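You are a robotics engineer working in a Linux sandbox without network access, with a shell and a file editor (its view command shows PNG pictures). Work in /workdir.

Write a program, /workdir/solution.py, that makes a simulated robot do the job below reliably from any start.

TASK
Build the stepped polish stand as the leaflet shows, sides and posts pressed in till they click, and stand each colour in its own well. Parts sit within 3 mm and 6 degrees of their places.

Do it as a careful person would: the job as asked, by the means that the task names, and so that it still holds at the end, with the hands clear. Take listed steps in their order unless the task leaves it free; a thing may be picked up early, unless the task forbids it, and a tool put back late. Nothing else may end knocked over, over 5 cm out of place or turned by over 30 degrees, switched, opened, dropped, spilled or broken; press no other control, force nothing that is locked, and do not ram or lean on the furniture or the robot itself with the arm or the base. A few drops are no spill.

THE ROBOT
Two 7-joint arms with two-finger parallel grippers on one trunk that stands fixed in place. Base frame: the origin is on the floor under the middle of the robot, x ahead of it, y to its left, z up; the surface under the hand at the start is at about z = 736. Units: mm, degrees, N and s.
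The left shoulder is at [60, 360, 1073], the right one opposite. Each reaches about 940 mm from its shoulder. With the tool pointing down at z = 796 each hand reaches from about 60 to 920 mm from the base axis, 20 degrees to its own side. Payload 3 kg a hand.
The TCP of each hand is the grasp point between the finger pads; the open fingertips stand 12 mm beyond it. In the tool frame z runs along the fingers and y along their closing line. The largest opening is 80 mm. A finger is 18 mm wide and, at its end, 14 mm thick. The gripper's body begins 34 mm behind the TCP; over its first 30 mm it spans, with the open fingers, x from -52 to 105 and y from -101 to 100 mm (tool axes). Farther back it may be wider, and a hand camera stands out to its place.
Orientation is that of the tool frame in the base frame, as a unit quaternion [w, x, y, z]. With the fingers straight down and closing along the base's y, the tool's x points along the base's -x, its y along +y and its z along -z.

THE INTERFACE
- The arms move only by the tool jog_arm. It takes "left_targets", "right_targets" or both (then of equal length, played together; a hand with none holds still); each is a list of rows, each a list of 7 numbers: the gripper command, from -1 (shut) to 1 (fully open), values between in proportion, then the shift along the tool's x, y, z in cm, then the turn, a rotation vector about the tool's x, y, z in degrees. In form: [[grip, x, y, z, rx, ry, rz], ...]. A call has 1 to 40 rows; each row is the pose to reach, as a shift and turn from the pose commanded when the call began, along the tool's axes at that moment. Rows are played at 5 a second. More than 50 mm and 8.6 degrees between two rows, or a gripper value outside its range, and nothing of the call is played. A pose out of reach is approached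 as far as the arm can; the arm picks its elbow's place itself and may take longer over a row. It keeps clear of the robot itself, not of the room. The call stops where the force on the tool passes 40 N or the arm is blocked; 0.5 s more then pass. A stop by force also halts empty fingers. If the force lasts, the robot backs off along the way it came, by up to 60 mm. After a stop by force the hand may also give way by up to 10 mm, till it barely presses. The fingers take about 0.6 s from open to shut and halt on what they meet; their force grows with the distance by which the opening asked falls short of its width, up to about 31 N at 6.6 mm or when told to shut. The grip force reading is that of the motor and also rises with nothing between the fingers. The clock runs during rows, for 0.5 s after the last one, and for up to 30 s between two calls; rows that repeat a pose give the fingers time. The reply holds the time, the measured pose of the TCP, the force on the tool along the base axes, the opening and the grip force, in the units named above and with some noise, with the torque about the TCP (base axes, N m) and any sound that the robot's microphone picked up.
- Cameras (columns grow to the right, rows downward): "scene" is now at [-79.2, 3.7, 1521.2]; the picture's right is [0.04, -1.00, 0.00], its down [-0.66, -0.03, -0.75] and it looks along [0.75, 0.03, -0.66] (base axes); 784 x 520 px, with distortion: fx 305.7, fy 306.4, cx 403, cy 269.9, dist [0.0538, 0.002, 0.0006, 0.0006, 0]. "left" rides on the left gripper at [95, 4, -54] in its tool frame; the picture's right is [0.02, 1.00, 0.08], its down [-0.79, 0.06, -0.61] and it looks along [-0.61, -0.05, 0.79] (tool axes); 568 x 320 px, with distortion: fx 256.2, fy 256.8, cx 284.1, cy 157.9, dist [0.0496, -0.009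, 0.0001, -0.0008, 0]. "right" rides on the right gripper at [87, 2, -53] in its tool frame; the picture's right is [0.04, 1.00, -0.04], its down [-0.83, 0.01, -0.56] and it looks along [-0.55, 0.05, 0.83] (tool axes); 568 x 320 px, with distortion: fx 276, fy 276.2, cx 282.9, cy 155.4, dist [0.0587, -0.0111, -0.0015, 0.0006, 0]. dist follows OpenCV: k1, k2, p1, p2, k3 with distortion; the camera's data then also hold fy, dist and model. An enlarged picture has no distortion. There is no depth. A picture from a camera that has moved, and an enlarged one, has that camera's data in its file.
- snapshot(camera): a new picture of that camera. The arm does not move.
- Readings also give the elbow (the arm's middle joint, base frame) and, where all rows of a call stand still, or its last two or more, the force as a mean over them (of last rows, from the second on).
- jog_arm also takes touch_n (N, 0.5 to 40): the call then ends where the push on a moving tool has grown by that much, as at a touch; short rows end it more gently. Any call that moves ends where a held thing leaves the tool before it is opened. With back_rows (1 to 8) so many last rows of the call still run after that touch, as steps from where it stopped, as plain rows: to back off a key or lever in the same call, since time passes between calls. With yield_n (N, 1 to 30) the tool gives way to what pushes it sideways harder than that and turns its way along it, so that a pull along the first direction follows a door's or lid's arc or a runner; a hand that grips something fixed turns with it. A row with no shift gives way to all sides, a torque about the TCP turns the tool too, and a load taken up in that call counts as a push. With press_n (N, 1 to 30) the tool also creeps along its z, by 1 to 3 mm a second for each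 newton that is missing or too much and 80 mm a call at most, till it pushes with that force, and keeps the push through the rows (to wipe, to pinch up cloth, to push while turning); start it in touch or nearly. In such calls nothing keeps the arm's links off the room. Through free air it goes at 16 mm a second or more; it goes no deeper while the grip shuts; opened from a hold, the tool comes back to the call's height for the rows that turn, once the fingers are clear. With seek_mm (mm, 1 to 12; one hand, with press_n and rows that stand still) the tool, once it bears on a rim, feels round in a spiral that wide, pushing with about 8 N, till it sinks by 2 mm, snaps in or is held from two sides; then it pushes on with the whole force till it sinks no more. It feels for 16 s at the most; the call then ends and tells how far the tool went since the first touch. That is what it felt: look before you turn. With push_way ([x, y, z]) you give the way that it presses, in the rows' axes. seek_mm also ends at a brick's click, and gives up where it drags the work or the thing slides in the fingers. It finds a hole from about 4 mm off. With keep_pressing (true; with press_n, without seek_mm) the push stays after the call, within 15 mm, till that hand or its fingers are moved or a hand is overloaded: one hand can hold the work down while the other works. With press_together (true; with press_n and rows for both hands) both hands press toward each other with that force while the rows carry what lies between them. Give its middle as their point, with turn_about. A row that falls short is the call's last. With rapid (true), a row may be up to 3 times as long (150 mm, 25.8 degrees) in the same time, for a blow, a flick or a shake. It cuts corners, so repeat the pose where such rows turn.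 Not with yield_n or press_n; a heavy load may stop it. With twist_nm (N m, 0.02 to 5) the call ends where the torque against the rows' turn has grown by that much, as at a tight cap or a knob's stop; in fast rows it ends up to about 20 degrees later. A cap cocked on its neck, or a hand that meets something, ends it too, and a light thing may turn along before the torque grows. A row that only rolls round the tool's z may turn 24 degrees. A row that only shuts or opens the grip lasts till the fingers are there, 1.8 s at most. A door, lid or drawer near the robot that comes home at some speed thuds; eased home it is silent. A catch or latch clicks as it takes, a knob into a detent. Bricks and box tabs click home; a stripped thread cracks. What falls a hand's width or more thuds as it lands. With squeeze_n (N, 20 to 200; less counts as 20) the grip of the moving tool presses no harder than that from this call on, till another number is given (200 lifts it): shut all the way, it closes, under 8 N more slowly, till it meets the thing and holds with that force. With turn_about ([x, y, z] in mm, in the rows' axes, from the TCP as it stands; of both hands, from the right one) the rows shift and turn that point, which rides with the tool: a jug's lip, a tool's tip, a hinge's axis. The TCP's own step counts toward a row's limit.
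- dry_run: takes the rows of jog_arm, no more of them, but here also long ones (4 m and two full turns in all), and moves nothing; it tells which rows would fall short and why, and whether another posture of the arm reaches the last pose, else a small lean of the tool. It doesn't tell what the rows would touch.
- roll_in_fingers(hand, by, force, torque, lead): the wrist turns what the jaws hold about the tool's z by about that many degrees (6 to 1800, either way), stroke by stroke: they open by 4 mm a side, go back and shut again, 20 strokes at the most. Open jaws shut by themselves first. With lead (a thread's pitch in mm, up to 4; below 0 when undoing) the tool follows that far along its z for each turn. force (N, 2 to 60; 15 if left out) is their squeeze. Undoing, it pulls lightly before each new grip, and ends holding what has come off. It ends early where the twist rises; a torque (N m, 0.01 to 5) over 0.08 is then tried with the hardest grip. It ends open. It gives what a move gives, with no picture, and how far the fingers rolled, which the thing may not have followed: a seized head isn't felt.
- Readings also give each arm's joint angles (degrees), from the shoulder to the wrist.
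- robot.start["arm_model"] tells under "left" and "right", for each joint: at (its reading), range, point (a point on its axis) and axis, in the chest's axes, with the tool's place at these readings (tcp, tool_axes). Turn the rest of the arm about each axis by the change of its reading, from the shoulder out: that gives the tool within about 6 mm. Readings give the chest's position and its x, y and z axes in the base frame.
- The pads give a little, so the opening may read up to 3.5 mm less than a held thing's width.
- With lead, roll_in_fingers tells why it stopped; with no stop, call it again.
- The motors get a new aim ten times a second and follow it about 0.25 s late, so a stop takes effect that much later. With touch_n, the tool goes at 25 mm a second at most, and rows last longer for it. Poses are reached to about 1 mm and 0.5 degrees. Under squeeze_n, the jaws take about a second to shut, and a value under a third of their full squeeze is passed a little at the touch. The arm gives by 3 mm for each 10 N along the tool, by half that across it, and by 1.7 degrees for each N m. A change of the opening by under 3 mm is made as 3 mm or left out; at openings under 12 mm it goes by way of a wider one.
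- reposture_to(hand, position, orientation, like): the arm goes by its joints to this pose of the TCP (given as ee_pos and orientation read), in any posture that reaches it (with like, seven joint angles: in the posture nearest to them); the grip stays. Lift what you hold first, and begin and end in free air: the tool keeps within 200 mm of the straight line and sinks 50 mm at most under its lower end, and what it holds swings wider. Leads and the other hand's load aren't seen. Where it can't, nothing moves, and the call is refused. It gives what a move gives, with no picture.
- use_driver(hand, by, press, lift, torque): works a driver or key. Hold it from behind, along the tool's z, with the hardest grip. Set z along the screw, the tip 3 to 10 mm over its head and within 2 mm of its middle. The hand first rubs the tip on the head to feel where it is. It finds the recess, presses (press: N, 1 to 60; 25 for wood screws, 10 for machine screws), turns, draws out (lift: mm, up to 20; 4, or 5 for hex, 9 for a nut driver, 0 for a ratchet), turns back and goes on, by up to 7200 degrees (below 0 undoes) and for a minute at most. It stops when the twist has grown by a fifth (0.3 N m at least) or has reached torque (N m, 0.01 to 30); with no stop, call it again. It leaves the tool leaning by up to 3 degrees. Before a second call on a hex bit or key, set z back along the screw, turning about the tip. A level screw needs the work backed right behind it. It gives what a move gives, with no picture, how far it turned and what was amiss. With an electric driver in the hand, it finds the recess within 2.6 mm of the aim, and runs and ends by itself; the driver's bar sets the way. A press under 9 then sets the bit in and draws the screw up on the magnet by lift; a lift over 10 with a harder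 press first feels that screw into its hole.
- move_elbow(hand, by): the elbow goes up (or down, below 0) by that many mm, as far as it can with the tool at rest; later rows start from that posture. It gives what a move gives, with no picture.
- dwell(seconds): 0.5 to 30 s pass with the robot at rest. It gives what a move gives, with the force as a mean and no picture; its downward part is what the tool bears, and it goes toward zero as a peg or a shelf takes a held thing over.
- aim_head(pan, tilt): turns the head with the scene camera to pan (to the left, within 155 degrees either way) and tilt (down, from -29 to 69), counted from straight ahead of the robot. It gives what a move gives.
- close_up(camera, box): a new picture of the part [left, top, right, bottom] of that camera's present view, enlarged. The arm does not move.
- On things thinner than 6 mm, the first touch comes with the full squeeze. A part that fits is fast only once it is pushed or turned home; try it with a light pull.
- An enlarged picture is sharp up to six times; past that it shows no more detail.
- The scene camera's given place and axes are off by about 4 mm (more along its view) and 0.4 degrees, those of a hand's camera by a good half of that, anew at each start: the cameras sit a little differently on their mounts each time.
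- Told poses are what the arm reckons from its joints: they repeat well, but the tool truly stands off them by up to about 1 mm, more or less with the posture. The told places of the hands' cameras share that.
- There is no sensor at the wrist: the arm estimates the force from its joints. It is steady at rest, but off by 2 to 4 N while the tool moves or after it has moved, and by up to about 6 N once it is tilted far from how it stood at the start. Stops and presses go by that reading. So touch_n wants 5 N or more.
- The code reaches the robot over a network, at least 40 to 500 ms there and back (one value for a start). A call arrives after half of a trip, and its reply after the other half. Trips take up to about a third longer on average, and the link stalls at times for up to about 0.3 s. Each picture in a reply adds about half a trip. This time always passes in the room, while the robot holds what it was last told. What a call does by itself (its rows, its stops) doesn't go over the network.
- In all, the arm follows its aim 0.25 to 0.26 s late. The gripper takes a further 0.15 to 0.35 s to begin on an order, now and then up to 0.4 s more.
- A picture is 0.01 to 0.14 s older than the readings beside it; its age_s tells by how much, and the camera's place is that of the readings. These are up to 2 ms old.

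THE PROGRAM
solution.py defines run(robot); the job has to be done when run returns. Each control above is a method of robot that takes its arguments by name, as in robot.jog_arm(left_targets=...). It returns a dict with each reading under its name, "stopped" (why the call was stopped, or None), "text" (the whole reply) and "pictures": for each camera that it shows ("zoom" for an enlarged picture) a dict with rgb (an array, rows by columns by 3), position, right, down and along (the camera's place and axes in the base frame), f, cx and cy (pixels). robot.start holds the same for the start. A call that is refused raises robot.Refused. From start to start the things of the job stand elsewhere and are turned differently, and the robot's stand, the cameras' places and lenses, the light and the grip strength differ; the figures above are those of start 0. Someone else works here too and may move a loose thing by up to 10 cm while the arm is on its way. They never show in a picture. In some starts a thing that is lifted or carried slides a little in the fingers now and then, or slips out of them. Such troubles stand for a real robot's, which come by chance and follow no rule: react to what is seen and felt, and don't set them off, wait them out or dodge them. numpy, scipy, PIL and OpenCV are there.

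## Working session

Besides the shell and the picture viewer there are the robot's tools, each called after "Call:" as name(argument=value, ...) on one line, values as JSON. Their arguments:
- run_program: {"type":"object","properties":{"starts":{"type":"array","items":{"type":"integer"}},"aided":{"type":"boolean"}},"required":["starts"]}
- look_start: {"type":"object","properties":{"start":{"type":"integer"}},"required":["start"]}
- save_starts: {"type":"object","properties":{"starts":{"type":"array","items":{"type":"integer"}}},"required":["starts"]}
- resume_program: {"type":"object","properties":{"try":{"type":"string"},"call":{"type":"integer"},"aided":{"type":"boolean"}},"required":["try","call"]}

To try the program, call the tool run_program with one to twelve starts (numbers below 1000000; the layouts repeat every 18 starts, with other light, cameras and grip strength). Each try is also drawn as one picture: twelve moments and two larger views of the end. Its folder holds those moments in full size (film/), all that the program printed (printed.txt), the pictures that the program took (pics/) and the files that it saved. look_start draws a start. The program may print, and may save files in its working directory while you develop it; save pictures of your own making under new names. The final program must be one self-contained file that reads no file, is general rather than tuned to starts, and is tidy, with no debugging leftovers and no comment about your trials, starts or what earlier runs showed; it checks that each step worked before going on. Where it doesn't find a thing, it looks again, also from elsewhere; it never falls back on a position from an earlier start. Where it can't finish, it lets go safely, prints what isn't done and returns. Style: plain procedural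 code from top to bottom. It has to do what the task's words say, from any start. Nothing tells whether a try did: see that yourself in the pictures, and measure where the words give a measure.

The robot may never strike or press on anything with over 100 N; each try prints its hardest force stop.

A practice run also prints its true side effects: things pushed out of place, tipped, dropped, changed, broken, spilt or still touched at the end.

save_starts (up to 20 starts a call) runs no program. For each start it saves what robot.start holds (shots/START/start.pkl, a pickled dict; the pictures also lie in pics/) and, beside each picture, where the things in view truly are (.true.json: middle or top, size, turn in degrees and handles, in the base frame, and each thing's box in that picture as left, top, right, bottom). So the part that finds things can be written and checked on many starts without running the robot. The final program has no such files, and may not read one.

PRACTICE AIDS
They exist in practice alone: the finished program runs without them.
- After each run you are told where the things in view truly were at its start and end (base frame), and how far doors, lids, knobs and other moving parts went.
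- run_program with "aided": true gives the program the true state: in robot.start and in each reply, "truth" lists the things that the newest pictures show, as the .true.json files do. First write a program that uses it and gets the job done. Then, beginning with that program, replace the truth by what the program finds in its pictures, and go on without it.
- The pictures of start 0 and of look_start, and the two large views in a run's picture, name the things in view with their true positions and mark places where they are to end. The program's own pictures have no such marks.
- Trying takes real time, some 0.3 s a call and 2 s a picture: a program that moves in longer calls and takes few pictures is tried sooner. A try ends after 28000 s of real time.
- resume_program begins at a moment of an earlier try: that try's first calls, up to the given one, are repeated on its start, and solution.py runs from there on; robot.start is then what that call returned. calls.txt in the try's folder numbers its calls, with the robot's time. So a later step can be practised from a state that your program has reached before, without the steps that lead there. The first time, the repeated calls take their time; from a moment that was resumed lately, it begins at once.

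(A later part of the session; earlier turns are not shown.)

```bash
cd /workdir/dev && cat src/a_shapes.py src/b_vision.py
```

```text
"""Build the stepped polish stand and stand each bottle in the well that the leaflet gives it.

Every part is found by matching a model of its edges to the pictures. It is looked at again
before it is gripped, once more in the fingers above its place, and after it is let go.
Lengths are in mm and angles in degrees; poses are 4 x 4 matrices in the robot's base frame.
A part's own frame has its origin in the middle of its underside, x towards the back of the
finished stand and y towards its left.
"""
import itertools
from types import SimpleNamespace as Record

import cv2
import numpy as np
from scipy.optimize import linear_sum_assignment
from scipy.spatial.transform import Rotation

X, Y, Z = np.eye(3)
HANDS = ('left', 'right')
job = Record()  # all that is known about the robot and the work; filled in by begin()


# ---------------------------------------------------------------- poses

def shift(*vector):
    T = np.eye(4)
    T[:3, 3] = np.ravel(vector)
    return T


def turn(axis, degrees=1.0):
    T = np.eye(4)
    T[:3, :3] = cv2.Rodrigues(np.radians(np.asarray(axis, float) * degrees))[0]
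    return T


def inverse(T):
    return np.linalg.inv(T)


def apply(T, points):
    return points @ T[:3, :3].T + T[:3, 3]


def from_step(step):
    """The pose for a shift and a rotation vector, six numbers in all."""
    return shift(step[:3]) @ turn(step[3:])


def step_between(A, B):
    """The shift and the rotation vector that lead from pose A to pose B, in A's axes."""
    T = inverse(A) @ B
    return np.r_[T[:3, 3], Rotation.from_matrix(T[:3, :3]).as_rotvec(degrees=True)]


def apart(A, B):
    """The distance and the angle between two poses."""
    step = step_between(A, B)
    return np.linalg.norm(step[:3]), np.linalg.norm(step[3:])


def unit(v):
    return v / np.maximum(np.sqrt((v * v).sum(-1, keepdims=True)), 1e-9)


def bearing(v):
    return np.degrees(np.arctan2(v[1], v[0]))


def wrapped(degrees):
    return (degrees + 180) % 360 - 180


def grid(*axes):
    return np.stack(np.meshgrid(*axes, indexing='ij'), -1).reshape(-1, len(axes)).astype(float)


# ---------------------------------------------------------------- the parts' shapes
# Sizes are those of the kit's design; job.scale is the measured size of the kit on the table.
# An edge sample holds a point, the edge's direction, the normals of the two faces that meet
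# there and, for the outline of a round surface, its radius round that point.

STEPS = ((-47, 26), (0, 56), (47, 86))  # a side's steps: middle and height
BASE_TOP, SEAT_FLOOR = 20, 8
GROOVE_X, GROOVE_Y, SOCKET_X, SOCKET_Y = -14, 100, 74, 70
POST_TOP, FORK_FLOOR = 184, 166
LEDGE_TOP, WELL_FLOOR = 14, 4
WELLS_Y = (63, 21, -21, -63)
CAP_TOP = 75.5


def line(a, b, normal1, normal2, count=None, radius=0.0):
    a, b = np.array(a, float), np.array(b, float)
    count = count or int(2 + np.linalg.norm(b - a) ** 0.6)
    points = a + (b - a) * np.linspace(0.08, 0.92, count)[:, None]
    return np.c_[points, np.tile(np.r_[unit(b - a), normal1, normal2, radius], (count, 1))]


def rectangle(x0, x1, y0, y1, z, face=Z, outward=1):
    """The four edges of a level face, or with outward = -1 of a hole in it."""
    return [line((x0, y0, z), (x1, y0, z), face, -outward * Y),
            line((x0, y1, z), (x1, y1, z), face, outward * Y),
            line((x0, y0, z), (x0, y1, z), face, -outward * X),
            line((x1, y0, z), (x1, y1, z), face, outward * X)]


def uprights(x, facing, half, z0, z1):
    return [line((x, s * half, z0), (x, s * half, z1), facing * X, s * Y) for s in (-1, 1)]


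def ring(x, y, z, radius, count, outward=1):
    angle = np.arange(count) * 2 * np.pi / count
    out = np.c_[np.cos(angle), np.sin(angle), 0 * angle]
    return np.c_[(x, y, z) + radius * out, np.cross(Z, out), np.tile(Z, (count, 1)),
                 outward * out, 0 * angle]


def flanks(x, z0, z1, radius, count):
    return [line((x, 0, z0), (x, 0, z1), Z, Z, count, s * radius) for s in (-1, 1)]


def skin(low, high, spacing):
    """Points on the faces of a box."""
    points = grid(*(np.linspace(a, b, int((b - a) / spacing) + 2) for a, b in zip(low, high)))
    return points[(np.isclose(points, low) | np.isclose(points, high)).any(1)]


def shape(edges, boxes, tint=None, core=(), points=None, spacing=9):
    """Edge samples, boxes that hold the part, and inner points that show its tint."""
    if points is None:
        points = np.vstack([skin(low, high, spacing) for low, high in boxes])
    return Record(edges=np.vstack(edges), boxes=np.array(boxes, float), tint=tint,
                  core=np.array(core, float), points=points)


def base_shape():
    edges = rectangle(-92, 92, -115, 115, BASE_TOP)
    for s in (-1, 1):
        for x, y, a, b in ((GROOVE_X, s * GROOVE_Y, 71, 5), (SOCKET_X, s * SOCKET_Y, 8.5, 8.5)):
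            edges += rectangle(x - a, x + a, y - b, y + b, BASE_TOP, outward=-1)
    return shape(edges, [((-92, -115, 0), (92, 115, BASE_TOP))], 'wood',
                 grid((-80, 0, 80), (-90, -30, 30, 90), [BASE_TOP]))


def side_shape():
    half, below = 4.4, 0
    edges = rectangle(-70.3, 70.3, -half, half, 0, -Z) + uprights(70.3, 1, half, 0, 86)
    edges.append(line((70.3, -half, 86), (70.3, half, 86), Z, X))
    boxes, core = [], []
    for x, top in STEPS:
        edges += rectangle(x - 23.4, x + 23.4, -half, half, top)[:3]
        edges += uprights(x - 23.4, -1, half, below, top) + flanks(x, top + 2, top + 9, 3, 3)
        boxes += [((x - 23.4, -half, 0), (x + 23.4, half, top)),
                  ((x - 2.6, -2.6, top), (x + 2.6, 2.6, top + 12))]
        core += [(x + dx, 0, top - dz) for dx, dz in ((-17, 6), (17, 6), (0, 16))]
        below = top
    return shape(edges, boxes, 'pink', core + [(62, 0, 50), (35, 0, 45), (62, 0, 25)])


def post_shape():
    half = 7.85
    edges = rectangle(-half, half, -half, half, 0, -Z)
    for s in (-1, 1):
        edges += uprights(s * half, s, half, 0, POST_TOP)
        edges.append(line((s * half, -half, POST_TOP), (s * half, half, POST_TOP), Z, s * X))
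        edges.append(line((s * 4.7, -half, POST_TOP), (s * 4.7, half, POST_TOP), Z, Z))
        y, face = s * half, s * Y
        edges.append(line((-3, y, FORK_FLOOR), (3, y, FORK_FLOOR), face, face))
        edges += [line((x, y, FORK_FLOOR), (x, y, POST_TOP - 3), face, face) for x in (-3, 3)]
    return shape(edges, [((-half, -half, 0), (half, half, POST_TOP))], 'wood',
                 grid([0], [0], np.linspace(178, 35, 12)))


def sign_shape():
    edges = rectangle(-2.5, 2.5, -100, 100, 54) + rectangle(-2.5, 2.5, -100, 100, 0, -Z)
    edges += uprights(-2.5, -1, 100, 0, 54) + uprights(2.5, 1, 100, 0, 54)
    edges.append(line((-2.5, -100, 18.5), (-2.5, 100, 18.5), -X, -X))
    return shape(edges, [((-2.5, -100, 0), (2.5, 100, 54))], 'pink',
                 grid([-2.5], (-92, 92, -72, 72), (8, 13)))


def ledge_shape():
    edges = rectangle(-22, 22, -113, 113, LEDGE_TOP)
    edges += [samples[::3] for samples in rectangle(-22, 22, -113, 113, 0, -Z)]
    edges += [ring(0, y, LEDGE_TOP, 15.5, 20, -1) for y in WELLS_Y]
    edges += [ring(0, y, LEDGE_TOP, 3.65, 10, -1) for y in (-GROOVE_Y, GROOVE_Y)]
    box = (-22, -113, 0), (22, 113, LEDGE_TOP)
    points = np.vstack([skin(*box, 9)] + [ring(0, y, LEDGE_TOP, 15.5, 20)[:, :3] for y in WELLS_Y])
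    for y in WELLS_Y:
        points = points[np.hypot(points[:, 0], points[:, 1] - y) > 15.4]
    return shape(edges, [box], 'wood', grid((-15, 15), (-104, 104, -63, 63, -21, 21), [9]), points)


def bottle_shape():
    edges = [ring(0, 0, CAP_TOP, 8.3, 24)] + flanks(0, 50, 73, 8.65, 8) + flanks(0, 5, 35, 14.5, 8)
    profile = ((0, 14.5), (13, 14.5), (26, 14.5), (39, 14.5), (52, 9), (64, 9), (76, 8.5))
    return shape(edges, [((-14.5, -14.5, 0), (14.5, 14.5, 42)), ((-9, -9, 42), (9, 9, 76))],
                 points=np.vstack([ring(0, 0, z, r, 14)[:, :3] for z, r in profile]))


def on_chart(x, y):
    """Where the leaflet's view from above shows the point x, y of the base."""
    return np.stack([0 * x, 0.369 * y - 100.3, 0.369 * x + 44.7], -1)


def leaflet_shape():
    """An A3 board with the frames of the steps and the outline of the view from above."""
    strokes = [((0, -200, z), (0, 200, z)) for z in (6.5, 94, 180, 267)]
    strokes += [((0, y, 94 if abs(y) == 100 else 6.5), (0, y, 267)) for y in range(-200, 201, 100)]
    board = np.array([(0, 209, 0), (0, -209, 0), (0, -209, 298), (0, 209, 298)])
    chart = on_chart(np.array([-92, -92, 92, 92]), np.array([115, -115, -115, 115]))
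    for corners in (board, chart):
        strokes += zip(corners, np.roll(corners, 1, 0))
    return shape([line(a, b, -X, -X, 14) for a, b in strokes], [((0, -210, 0), (3, 210, 298))],
                 spacing=14)


def pads_shape():
    """The pads of the open fingers, in the tool's frame."""
    strokes = np.array([((8.7, 49.3, -4.4), (8.7, 49.2, 8.5)), ((8.7, 42, 9.15), (8.7, 48, 9.15)),
                        ((8.7, 42, -5.65), (8.7, 48, -5.65)), ((-8.7, 42, -5.6), (-8.7, 48, -5.6))])
    edges = [line(a, b, X, X, 8) for a, b in np.concatenate([strokes, strokes * (1, -1, 1)])]
    return shape(edges, [((-9, -54, -6), (9, 54, 12))])


SHAPES = {'base': base_shape(), 'side': side_shape(), 'post': post_shape(), 'sign': sign_shape(),
          'ledge': ledge_shape(), 'bottle': bottle_shape(), 'leaflet': leaflet_shape(),
          'pads': pads_shape()}


def new_part(kind, T):
    return Record(kind=kind, T=T, placed=False, colour=None)


def size_of(kind):
    return 1.0 if kind in ('leaflet', 'pads') else job.scale


def points_of(kind, T):
    return apply(T, SHAPES[kind].points * size_of(kind))


def boxes_of(kind):
    return SHAPES[kind].boxes * size_of(kind)


def gap_to(boxes, points):
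    """The least distance from the points to the boxes; below 0 if one lies inside."""
    if not len(points):
        return np.inf
    out = np.maximum(boxes[:, None, 0] - points, points - boxes[:, None, 1])
    return (np.sqrt((np.maximum(out, 0) ** 2).sum(-1)) + np.minimum(out.max(-1), 0)).min()


def hand_boxes(hand, opening):
    """Boxes round the fingers, the gripper, its camera and the last link, in the tool's frame."""
    y, camera = opening / 2, job.mount[hand][:3, 3] - 28 * job.mount[hand][:3, 2]
    finger = np.array([((-9, y, -9), (9, y + 14, 12)), ((-10, y + 1, -22), (10, y + 21, -9)),
                       ((-11, y + 1, -36), (11, y + 27, -22))])
    mirrored = np.sort(finger * (1, -1, 1), axis=1)
    body = [((-21, -102, -56), (21, 102, -34)), ((-31, -103, -101), (31, 103, -56)),
            ((-53, -26, -92), (-20, 26, -43)), (camera - 26, camera + 26),
            ((30, -10, -104), (95, 12, -64)),
            ((-45, -28, -165), (45, 28, -100)), ((-28, -45, -165), (28, 45, -100)),
            ((0, 0, -165), (72, 72, -122))]
    return np.concatenate([finger, mirrored, body])


# ---------------------------------------------------------------- pictures

DIRECTIONS = 12  # bins for the direction of an edge in a picture


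def camera_pose(picture):
    T = shift(picture['position'])
    axes = np.c_[picture['right'], picture['down'], picture['along']]
    T[:3, :3] = Rotation.from_matrix(axes).as_matrix()
    return T


def tool_pose(hand):
    w, x, y, z = job.reply[hand + '_orientation']
    T = shift(job.reply[hand + '_ee_pos'])
    T[:3, :3] = Rotation.from_quat([x, y, z, w]).as_matrix()
    return T


def make_view(camera, picture):
    rgb = np.asarray(picture['rgb'], np.float32)
    hands = [(tool_pose(h), hand_boxes(h, job.reply[h + '_finger_gap'])) for h in HANDS]
    return Record(camera=camera, T=camera_pose(picture) @ job.correction[camera], rgb=rgb,
                  image=cv2.GaussianBlur(rgb, (0, 0), 0.9),
                  focal=(picture['f'], picture.get('fy', picture['f'])),
                  centre=(picture['cx'] - 0.5, picture['cy'] - 0.5), dist=picture.get('dist'),
                  size=np.array(rgb.shape[1::-1]), hands=hands, edge_distance=None)


def project(view, points):
    """The pixels of points; those behind the camera land far outside the picture."""
    d = (points - view.T[:3, 3]) @ view.T[:3, :3]
    depth = np.maximum(d[..., 2], 1e-3)
    x, y = np.clip(d[..., 0] / depth, -2, 2), np.clip(d[..., 1] / depth, -2, 2)
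    if view.dist is not None:
        k1, k2, p1, p2, k3 = view.dist
        r2 = np.minimum(x * x + y * y, 3)
        gain = 1 + r2 * (k1 + r2 * (k2 + r2 * k3))
        x, y = (x * gain + 2 * p1 * x * y + p2 * (r2 + 2 * x * x),
                y * gain + p1 * (r2 + 2 * y * y) + 2 * p2 * x * y)
    return np.stack([x, y], -1) * view.focal + view.centre


def in_picture(view, pixels, border=3):
    return ((pixels > border) & (pixels < view.size - 1 - border)).all(-1)


def cells(view, pixels):
    """Row and column indices for pixels."""
    index = np.clip(np.rint(pixels), 0, view.size - 1).astype(int)
    return index[..., 1], index[..., 0]


def snapshot(camera):
    return make_view(camera, job.robot.snapshot(camera=camera)['pictures'][camera])


def close_up(wide, points):
    """A new picture of that part of an unenlarged view in which the points lie."""
    pixels = np.clip(project(wide, points), 0, wide.size)
    low, high = pixels.min(0), pixels.max(0)
    half = np.clip(((high - low) / wide.size).max(), 1 / 6, 1) * wide.size / 2
    middle = np.clip((low + high) / 2, half, wide.size - half)
    box = np.rint(np.r_[middle - half, middle + half]).astype(int).tolist()
    reply = job.robot.close_up(camera=wide.camera, box=box)
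    return make_view(wide.camera, reply['pictures']['zoom'])


def balanced(view):
    """The picture without its colour cast, which is judged by its greyer pixels."""
    pixels = view.rgb[::4, ::4].reshape(-1, 3) + 1
    pixels = pixels[pixels.mean(1) > np.percentile(pixels.mean(1), 20) - 1]
    cast = np.ones(3)
    for _ in range(3):
        tinge = np.log(pixels / cast).std(1)
        grey = pixels[tinge <= np.percentile(tinge, 40)]
        cast = np.median(grey / grey.mean(1, keepdims=True), 0)
    return cv2.GaussianBlur((view.rgb / cast).astype(np.float32), (0, 0), 0.8)


def tint_mask(view, tint):
    hue, saturation, value = cv2.split(cv2.cvtColor(balanced(view), cv2.COLOR_RGB2HSV))
    middle, width = {'wood': (36, 22), 'pink': (335, 24)}[tint]
    return (abs(wrapped(hue - middle)) < width) & (saturation > 0.24) & (value > 18)


def edge_distance(view):
    """For each direction, every pixel's distance to the nearest edge that runs that way."""
    if view.edge_distance is None:
        lifted = np.sqrt((view.image + 8) * 255)
        gx, gy = (cv2.Sobel(lifted, cv2.CV_32F, *order) for order in ((1, 0), (0, 1)))
        channel = (gx * gx + gy * gy).argmax(2)[..., None]
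        gx, gy = (np.take_along_axis(g, channel, 2)[..., 0] for g in (gx, gy))
        least = max(14, 3 * np.percentile(np.hypot(gx, gy), 35))
        edges = cv2.Canny(gx.astype(np.int16), gy.astype(np.int16), least, 1.5 * least,
                          L2gradient=True) > 0
        direction = np.degrees(np.arctan2(gx, -gy))
< truncated lines 365-368 >
...2, 3))
        view.edge_distance = np.array(maps)
    return view.edge_distance


# ---------------------------------------------------------------- matching shapes to pictures

def outline(kind, poses, view, every=1):
    """The edge samples of a shape at each pose: points, directions, and which face the camera."""
    edges, size = SHAPES[kind].edges[::every], size_of(kind)
    R, origin = poses[:, :3, :3], poses[:, None, :3, 3]
    sight = unit((view.T[:3, 3] - origin) @ R - edges[:, :3] * size)
    points = (edges[:, :3] + edges[:, 12:] * unit(np.cross(edges[:, 3:6], sight))) * size
    facing = np.maximum((sight * edges[:, 6:9]).sum(-1), (sight * edges[:, 9:12]).sum(-1)) > 0.06
    facing = (facing | (edges[:, 12] != 0)) & (abs((sight * edges[:, 3:6]).sum(-1)) < 0.99)
    back = R.transpose(0, 2, 1)
    return points @ back + origin, edges[:, 3:6] @ back, facing


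def hidden(points, view, part):
    """Which of a part's points lie behind a hand, another part or the part itself."""
    blocks = view.hands + [(p.T, boxes_of(p.kind)) for p in job.parts
                           if p is not part and not p.kind == part.kind == 'base']
    if part.kind == 'side':
        blocks.append((part.T, boxes_of('side') + [[0.4], [-0.4]]))
    result = np.zeros(len(points), bool)
    for T, boxes in blocks:
        eye = apply(inverse(T), view.T[:3, 3])
        rays = apply(inverse(T), points) - eye + 1e-9
        reach = (boxes[:, :, None] - eye) / rays
        enter, leave = reach.min(1).max(-1), reach.max(1).min(-1)
        short = 1 - 2 / np.linalg.norm(rays, axis=1)
        result |= ((enter < leave) & (enter > 0.12) & (enter < short)).any(0)
    return result


def likeness(kind, poses, view, slack, every=1):
    """For each pose, the share of the shape's edges that the picture has within slack mm."""
    result = []
    for batch in np.array_split(poses, len(poses) // 1500 + 1):
        points, along, facing = outline(kind, batch, view, every)
        pixels = project(view, points)
        run = project(view, points + along) - pixels
        way = np.rint(np.arctan2(run[..., 1], run[..., 0]) * DIRECTIONS / np.pi).astype(int)
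        off = edge_distance(view)[(way % DIRECTIONS, *cells(view, pixels))]
        allowed = 1.5 + slack * view.focal[0] / np.linalg.norm(points - view.T[:3, 3], axis=-1)
        match = np.where(in_picture(view, pixels), np.clip(1 - (off / allowed) ** 2, 0, 1), 0.3)
        result.append((match * facing).sum(1) / np.maximum(facing.sum(1), 1))
    return np.concatenate(result)


def measure(part, view, reach):
    """How far the picture's edges lie from the part's visible edge samples, across them.

    Gives the samples, the directions across, the offsets in mm (nan where the picture has no
    edge within reach) and the size of a pixel at each sample.
    """
    points, along, facing = (a[0] for a in outline(part.kind, part.T[None], view))
    seen = facing & in_picture(view, project(view, points))
    seen[seen] = ~hidden(points[seen], view, part)
    points, along = points[seen], along[seen]
    across = unit(np.cross(along, points - view.T[:3, 3]))
    pixel = (points - view.T[:3, 3]) @ view.T[:3, 2] / view.focal[0]
    if not len(points):
        return points, across, pixel, pixel
    width = np.maximum(reach / pixel, 2)[:, None]
    steps = np.arange(-int(width.max()) - 2, int(width.max()) + 2.1, 0.5)
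    probes = points[:, None] + (across * pixel[:, None])[:, None] * steps[:, None]
    profile = 0
    for side in (-1, 0, 1):
        at = project(view, probes + side * (along * pixel[:, None])[:, None]).astype(np.float32)
        profile += cv2.remap(view.image, at, None, cv2.INTER_CUBIC, None, cv2.BORDER_REPLICATE) / 3
    profile *= np.sqrt(64 / (abs(profile).mean(1, keepdims=True) + 8))
    slope = np.linalg.norm(profile[:, 2:] - profile[:, :-2], axis=2)
    before, here, after, steps = slope[:, :-2], slope[:, 1:-1], slope[:, 2:], steps[2:-2]
    peaks = (here > before) & (here >= after) & (here > 3) & (abs(steps) <= width)
    merit = peaks * np.sqrt(here) * np.exp(-(steps / width) ** 2)
    best = np.arange(len(points)), merit.argmax(1)
    bend = np.minimum(before[best] - 2 * here[best] + after[best], -1e-6)
    offset = (steps[best[1]] + 0.25 * (before[best] - after[best]) / bend) * pixel
    return points, across, np.where(peaks.any(1), offset, np.nan), pixel


def weighted_edges(part, view, reach):
    """The edges that were found, each weighted by how sharp and how credible it is."""
    points, across, offset, pixel = measure(part, view, reach)
    weight = 1 / np.hypot(1.2 * pixel, 0.3) / np.hypot(1, offset / np.hypot(0.5 * pixel, reach / 4))
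    found = np.isfinite(offset)
    return points[found], (across * weight[:, None])[found], (offset * weight)[found]


def step_effect(frame, points, across):
    """How a step in that frame moves the points across their edges."""
    moments = np.radians(np.cross(points - frame[:3, 3], across))
    return np.c_[across @ frame[:3, :3], moments @ frame[:3, :3]]


def support(parts, views):
    """The share of the parts' visible edges that the pictures confirm."""
    hits = []
    for part, view in itertools.product(parts, views):
        _, _, offset, pixel = measure(part, view, 0.8)
        hits.append(abs(np.nan_to_num(offset, nan=9)) < np.hypot(0.8 * pixel, 0.4))
    hits = np.concatenate(hits)
    return hits.sum() / (len(hits) + 4)


def fit(parts, views, frame, spread, reaches=(3, 2, 1.2, 0.8, 0.8)):
    """Move the parts as one until their edges lie on those of the pictures; gives the support.

    spread tells how far they may well be off, as a step in the given frame.
    """
    starts, step, spread = [part.T for part in parts], np.zeros(6), np.array(spread, float)
    for reach in reaches:
        A, b = [np.eye(6)], [-step]
        for part, view in itertools.product(parts, views):
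            points, across, offset = weighted_edges(part, view, reach)
            A.append(step_effect(frame, points, across) * spread)
            b.append(offset)
        step += np.linalg.lstsq(np.vstack(A), np.concatenate(b), rcond=None)[0]
        for part, start in zip(parts, starts):
            part.T = frame @ from_step(step * spread) @ inverse(frame) @ start
    return support(parts, views)


def fit_on_mat(part, views, reaches=(3, 2, 1.2, 0.8, 0.8), rise=0.0):
    middle = points_of(part.kind, part.T).mean(0)
    return fit([part], views, shift(middle), (4, 4, rise, 0, 0, 6), reaches)


def shifted(T, spans, spacing):
    """The pose, shifted to all points of a grid that spans so far along its own axes."""
    offsets = grid(*(np.arange(-span, span + 0.1, spacing) for span in spans))
    poses = np.tile(T, (len(offsets), 1, 1))
    poses[:, :3, 3] = apply(T, offsets)
    return poses


def calibrate(base, views):
    """Fit the base's pose, the kit's size and the cameras' errors to all the views at once.

    A hand's camera is also matched to its own finger pads. Gives the least support of a view.
    """
    cameras, pads = list(job.correction), new_part('pads', np.eye(4))
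    sights = [(base, view) for view in views]
    sights += [(pads, Record(**dict(vars(view), T=job.mount[view.camera], hands=[])))
               for view in views if view.camera in HANDS]
    spread = np.r_[50, 50, 30, 0, 0, 10, 0.05, 4, 4, 9, 0.6, 0.6, 0.6,
                   [2.2, 2.2, 3.5, 0.25, 0.25, 0.25] * 2,
                   np.repeat([0.5 if part is base else 0.2 for part, _ in sights], 3)]
    total = np.zeros(len(spread))
    for i, (part, view) in enumerate(sights):
        spacing, spans = (5, (75, 75, 25)) if part is base else (1.3, (9, 9, 9))
        near = shifted(part.T, spans, spacing)
        seen = new_part(part.kind, best_poses(part.kind, near, view, spacing, 1)[0])
        fit([seen], [view], seen.T, (4, 4, 4, 0, 0, 1), (0.75 * spacing, 1.5, 1, 0.8))
        own = part.T[:3, 3] - seen.T[:3, 3]
        view.T = shift(own) @ view.T
        total[25 + 3 * i:28 + 3 * i] = own / spread[25 + 3 * i]
    for reach in (1.5, 1.5, 1.2, 0.8, 0.8):
        A, b = [np.eye(len(spread))], [-total]
        for i, (part, view) in enumerate(sights):
            points, across, offset = weighted_edges(part, view, reach)
            c, rows = 7 + 6 * cameras.index(view.camera), np.zeros((len(points), len(spread)))
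            if part is base:
                rows[:, :6] = step_effect(base.T, points, across)
                rows[:, 6] = ((points - base.T[:3, 3]) * across).sum(1)
            rows[:, c:c + 6] = -step_effect(view.T, points, across)
            rows[:, 25 + 3 * i:28 + 3 * i] = -across  # the error that only this view has
            A.append(rows * spread)
            b.append(offset)
        step = np.linalg.lstsq(np.vstack(A), np.concatenate(b), rcond=None)[0]
        total += step
        step = step * spread
        base.T = base.T @ from_step(step[:6])
        job.scale *= 1 + step[6]
        errors = dict(zip(cameras, map(from_step, step[7:25].reshape(3, 6))))
        for poses in (job.correction, job.mount):
            poses.update({camera: T @ errors[camera] for camera, T in poses.items()})
        for (_, view), own in zip(sights, step[25:].reshape(-1, 3)):
            view.T = shift(own) @ view.T @ errors[view.camera]
    return min(support([base], [view]) for view in views)


# ---------------------------------------------------------------- finding parts on the mat

def resting_poses(kind, fallen):
    """The ways a part can rest, with its middle over the origin."""
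    tips = [np.eye(4)]
    if fallen:
        tips = {'side': [turn(X, 90), turn(X, -90)], 'post': [turn(X, 90), turn(Y, 90)],
                'sign': [turn(Y, 90), turn(Y, -90)], 'bottle': [turn(Y, 90)],
                'ledge': [turn(Y, 90), turn(Y, 180)]}[kind]
    poses = []
    for tip in tips:
        points = points_of(kind, tip)
        middle = (points.min(0) + points.max(0)) / 2
        rest = shift(-middle[0], -middle[1], -points[:, 2].min()) @ tip
        if kind == 'bottle' and not fallen:
            return [rest]
        step = min(15, np.degrees(8 / np.ptp(points[:, :2], axis=0).max()))
        span = 180 if kind in ('post', 'ledge') and not fallen else 360
        poses += [turn(Z, yaw) @ rest for yaw in np.arange(0, span, step)]
    return poses


def tinted_poses(kind, view, spots, rests):
    """The poses, of all rests at all spots, at which the picture has the part's tint."""
    tint, core = SHAPES[kind].tint, SHAPES[kind].core * size_of(kind)
    mask = tint and tint_mask(view, tint)
    poses = []
    for rest in rests:
        left, misses = spots, np.zeros(len(spots))
        for point in core:
            pixels = project(view, left + apply(rest, point))
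            misses = misses + ~(mask[cells(view, pixels)] & in_picture(view, pixels))
            left, misses = left[misses <= len(core) / 4], misses[misses <= len(core) / 4]
        batch = np.tile(rest, (len(left), 1, 1))
        batch[:, :3, 3] += left
        poses.append(batch)
    return np.concatenate(poses)


def best_poses(kind, poses, view, slack, count):
    """The poses that match the picture best, no two of them much alike."""
    every = max(1, len(SHAPES[kind].edges) // 45)
    if len(poses) > 3000:
        poses = poses[np.argsort(-likeness(kind, poses, view, slack, every))[:3000]]
    poses = poses[np.argsort(-likeness(kind, poses, view, slack))]
    chosen = []
    while len(poses) and len(chosen) < count:
        chosen.append(poses[0])
        change = abs(poses - poses[0])
        poses = poses[(change[:, :3, 3].max(1) > 2 * slack) | (change[:, :3, :3].max((1, 2)) > 0.4)]
    return chosen


def overlaps(part):
    points = points_of(part.kind, part.T)
    return any(gap_to(boxes_of(other.kind), apply(inverse(other.T), points)) < -3.5
               or gap_to(boxes_of(other.kind), apply(inverse(other.T), points.mean(0)[None])) < 2
               for other in job.parts if other is not part)


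def free_spots(xs, ys):
    """A grid of places on the table, given in the mat's frame, less those that parts cover."""
    spots = apply(job.mat, grid(xs, ys, [0]))
    for part in job.parts:
        local = apply(inverse(part.T), spots + 4 * Z)
        for low, high in boxes_of(part.kind):
            free = ((local < low) | (local > high)).any(1)
            spots, local = spots[free], local[free]
    return spots


def find(kind, views, wanted, fallen):
    """Add up to so many loose parts of that kind to the known ones, the clearest first."""
    spacing = 2.5 if kind in ('bottle', 'post') and not fallen else 3.5
    spots = free_spots(np.arange(-270, 220, spacing), np.arange(-520, 520, spacing))
    guesses = []
    for view in views:
        shown = spots[in_picture(view, project(view, spots + 30 * Z))]
        shown = shown[np.linalg.norm(shown - view.T[:3, 3], axis=1) < 2.3 * view.focal[0]]
        poses = tinted_poses(kind, view, shown, resting_poses(kind, fallen))
        guesses += [new_part(kind, T) for T in best_poses(kind, poses, view, spacing, 10 + 2 * wanted)]
    guesses = [g for g in guesses if not overlaps(g) and fit_on_mat(g, views, (3, 2, 1.2)) > 0.3]
    for _ in range(wanted):
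        scores = [fit_on_mat(g, views, (0.8,)) for g in guesses]
        if max(scores, default=0) < 0.55:
            break
        job.parts.append(guesses.pop(int(np.argmax(scores))))
        guesses = [g for g in guesses if not overlaps(g)]


def find_base(wide):
    """The base, roughly, and a close picture of it; its height is yet to be measured."""
    spots = grid(np.arange(250, 1000, 8), np.arange(-800, 800, 8), [745])
    spots = spots[abs(np.hypot(spots[:, 0], spots[:, 1]) - 720) < 280]
    poses = tinted_poses('base', wide, spots, [turn(Z, yaw) for yaw in range(-70, 71, 4)])
    for T in best_poses('base', poses, wide, 8, 2):
        view = close_up(wide, apply(T, grid((-135, 135), (-160, 160), [10])))
        near = grid(*[np.arange(-15, 16, 3)] * 2, [0], [0], [0], np.arange(-6, 7, 2))
        near = np.array([T @ from_step(step) for step in near])
        results = []
        for job.scale in np.arange(0.89, 1.08, 0.015):
            base = new_part('base', best_poses('base', near, view, 3, 1)[0])
            results.append((fit_on_mat(base, [view]), job.scale, base))
        score, job.scale, base = max(results, key=lambda result: result[0])
        if score > 0.55:
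            return base, view
    return None, None


def find_leaflet(view):
    spots = apply(job.mat, grid(np.arange(110, 330, 6), np.arange(-260, 261, 6), [-3]))
    yaw = bearing(job.mat[:3, 0])
    rests = [turn(Z, yaw + off) @ turn(Y, 30) for off in range(-30, 31, 3)]
    poses = best_poses('leaflet', tinted_poses('leaflet', view, spots, rests), view, 6, 4)
    guesses = [new_part('leaflet', T) for T in poses]
    scores = [fit([g], [view], g.T, (8, 8, 1, 0.3, 2, 4), (8, 6, 4, 2, 1.2)) for g in guesses]
    return guesses[int(np.argmax(scores))] if max(scores) > 0.35 else None
```

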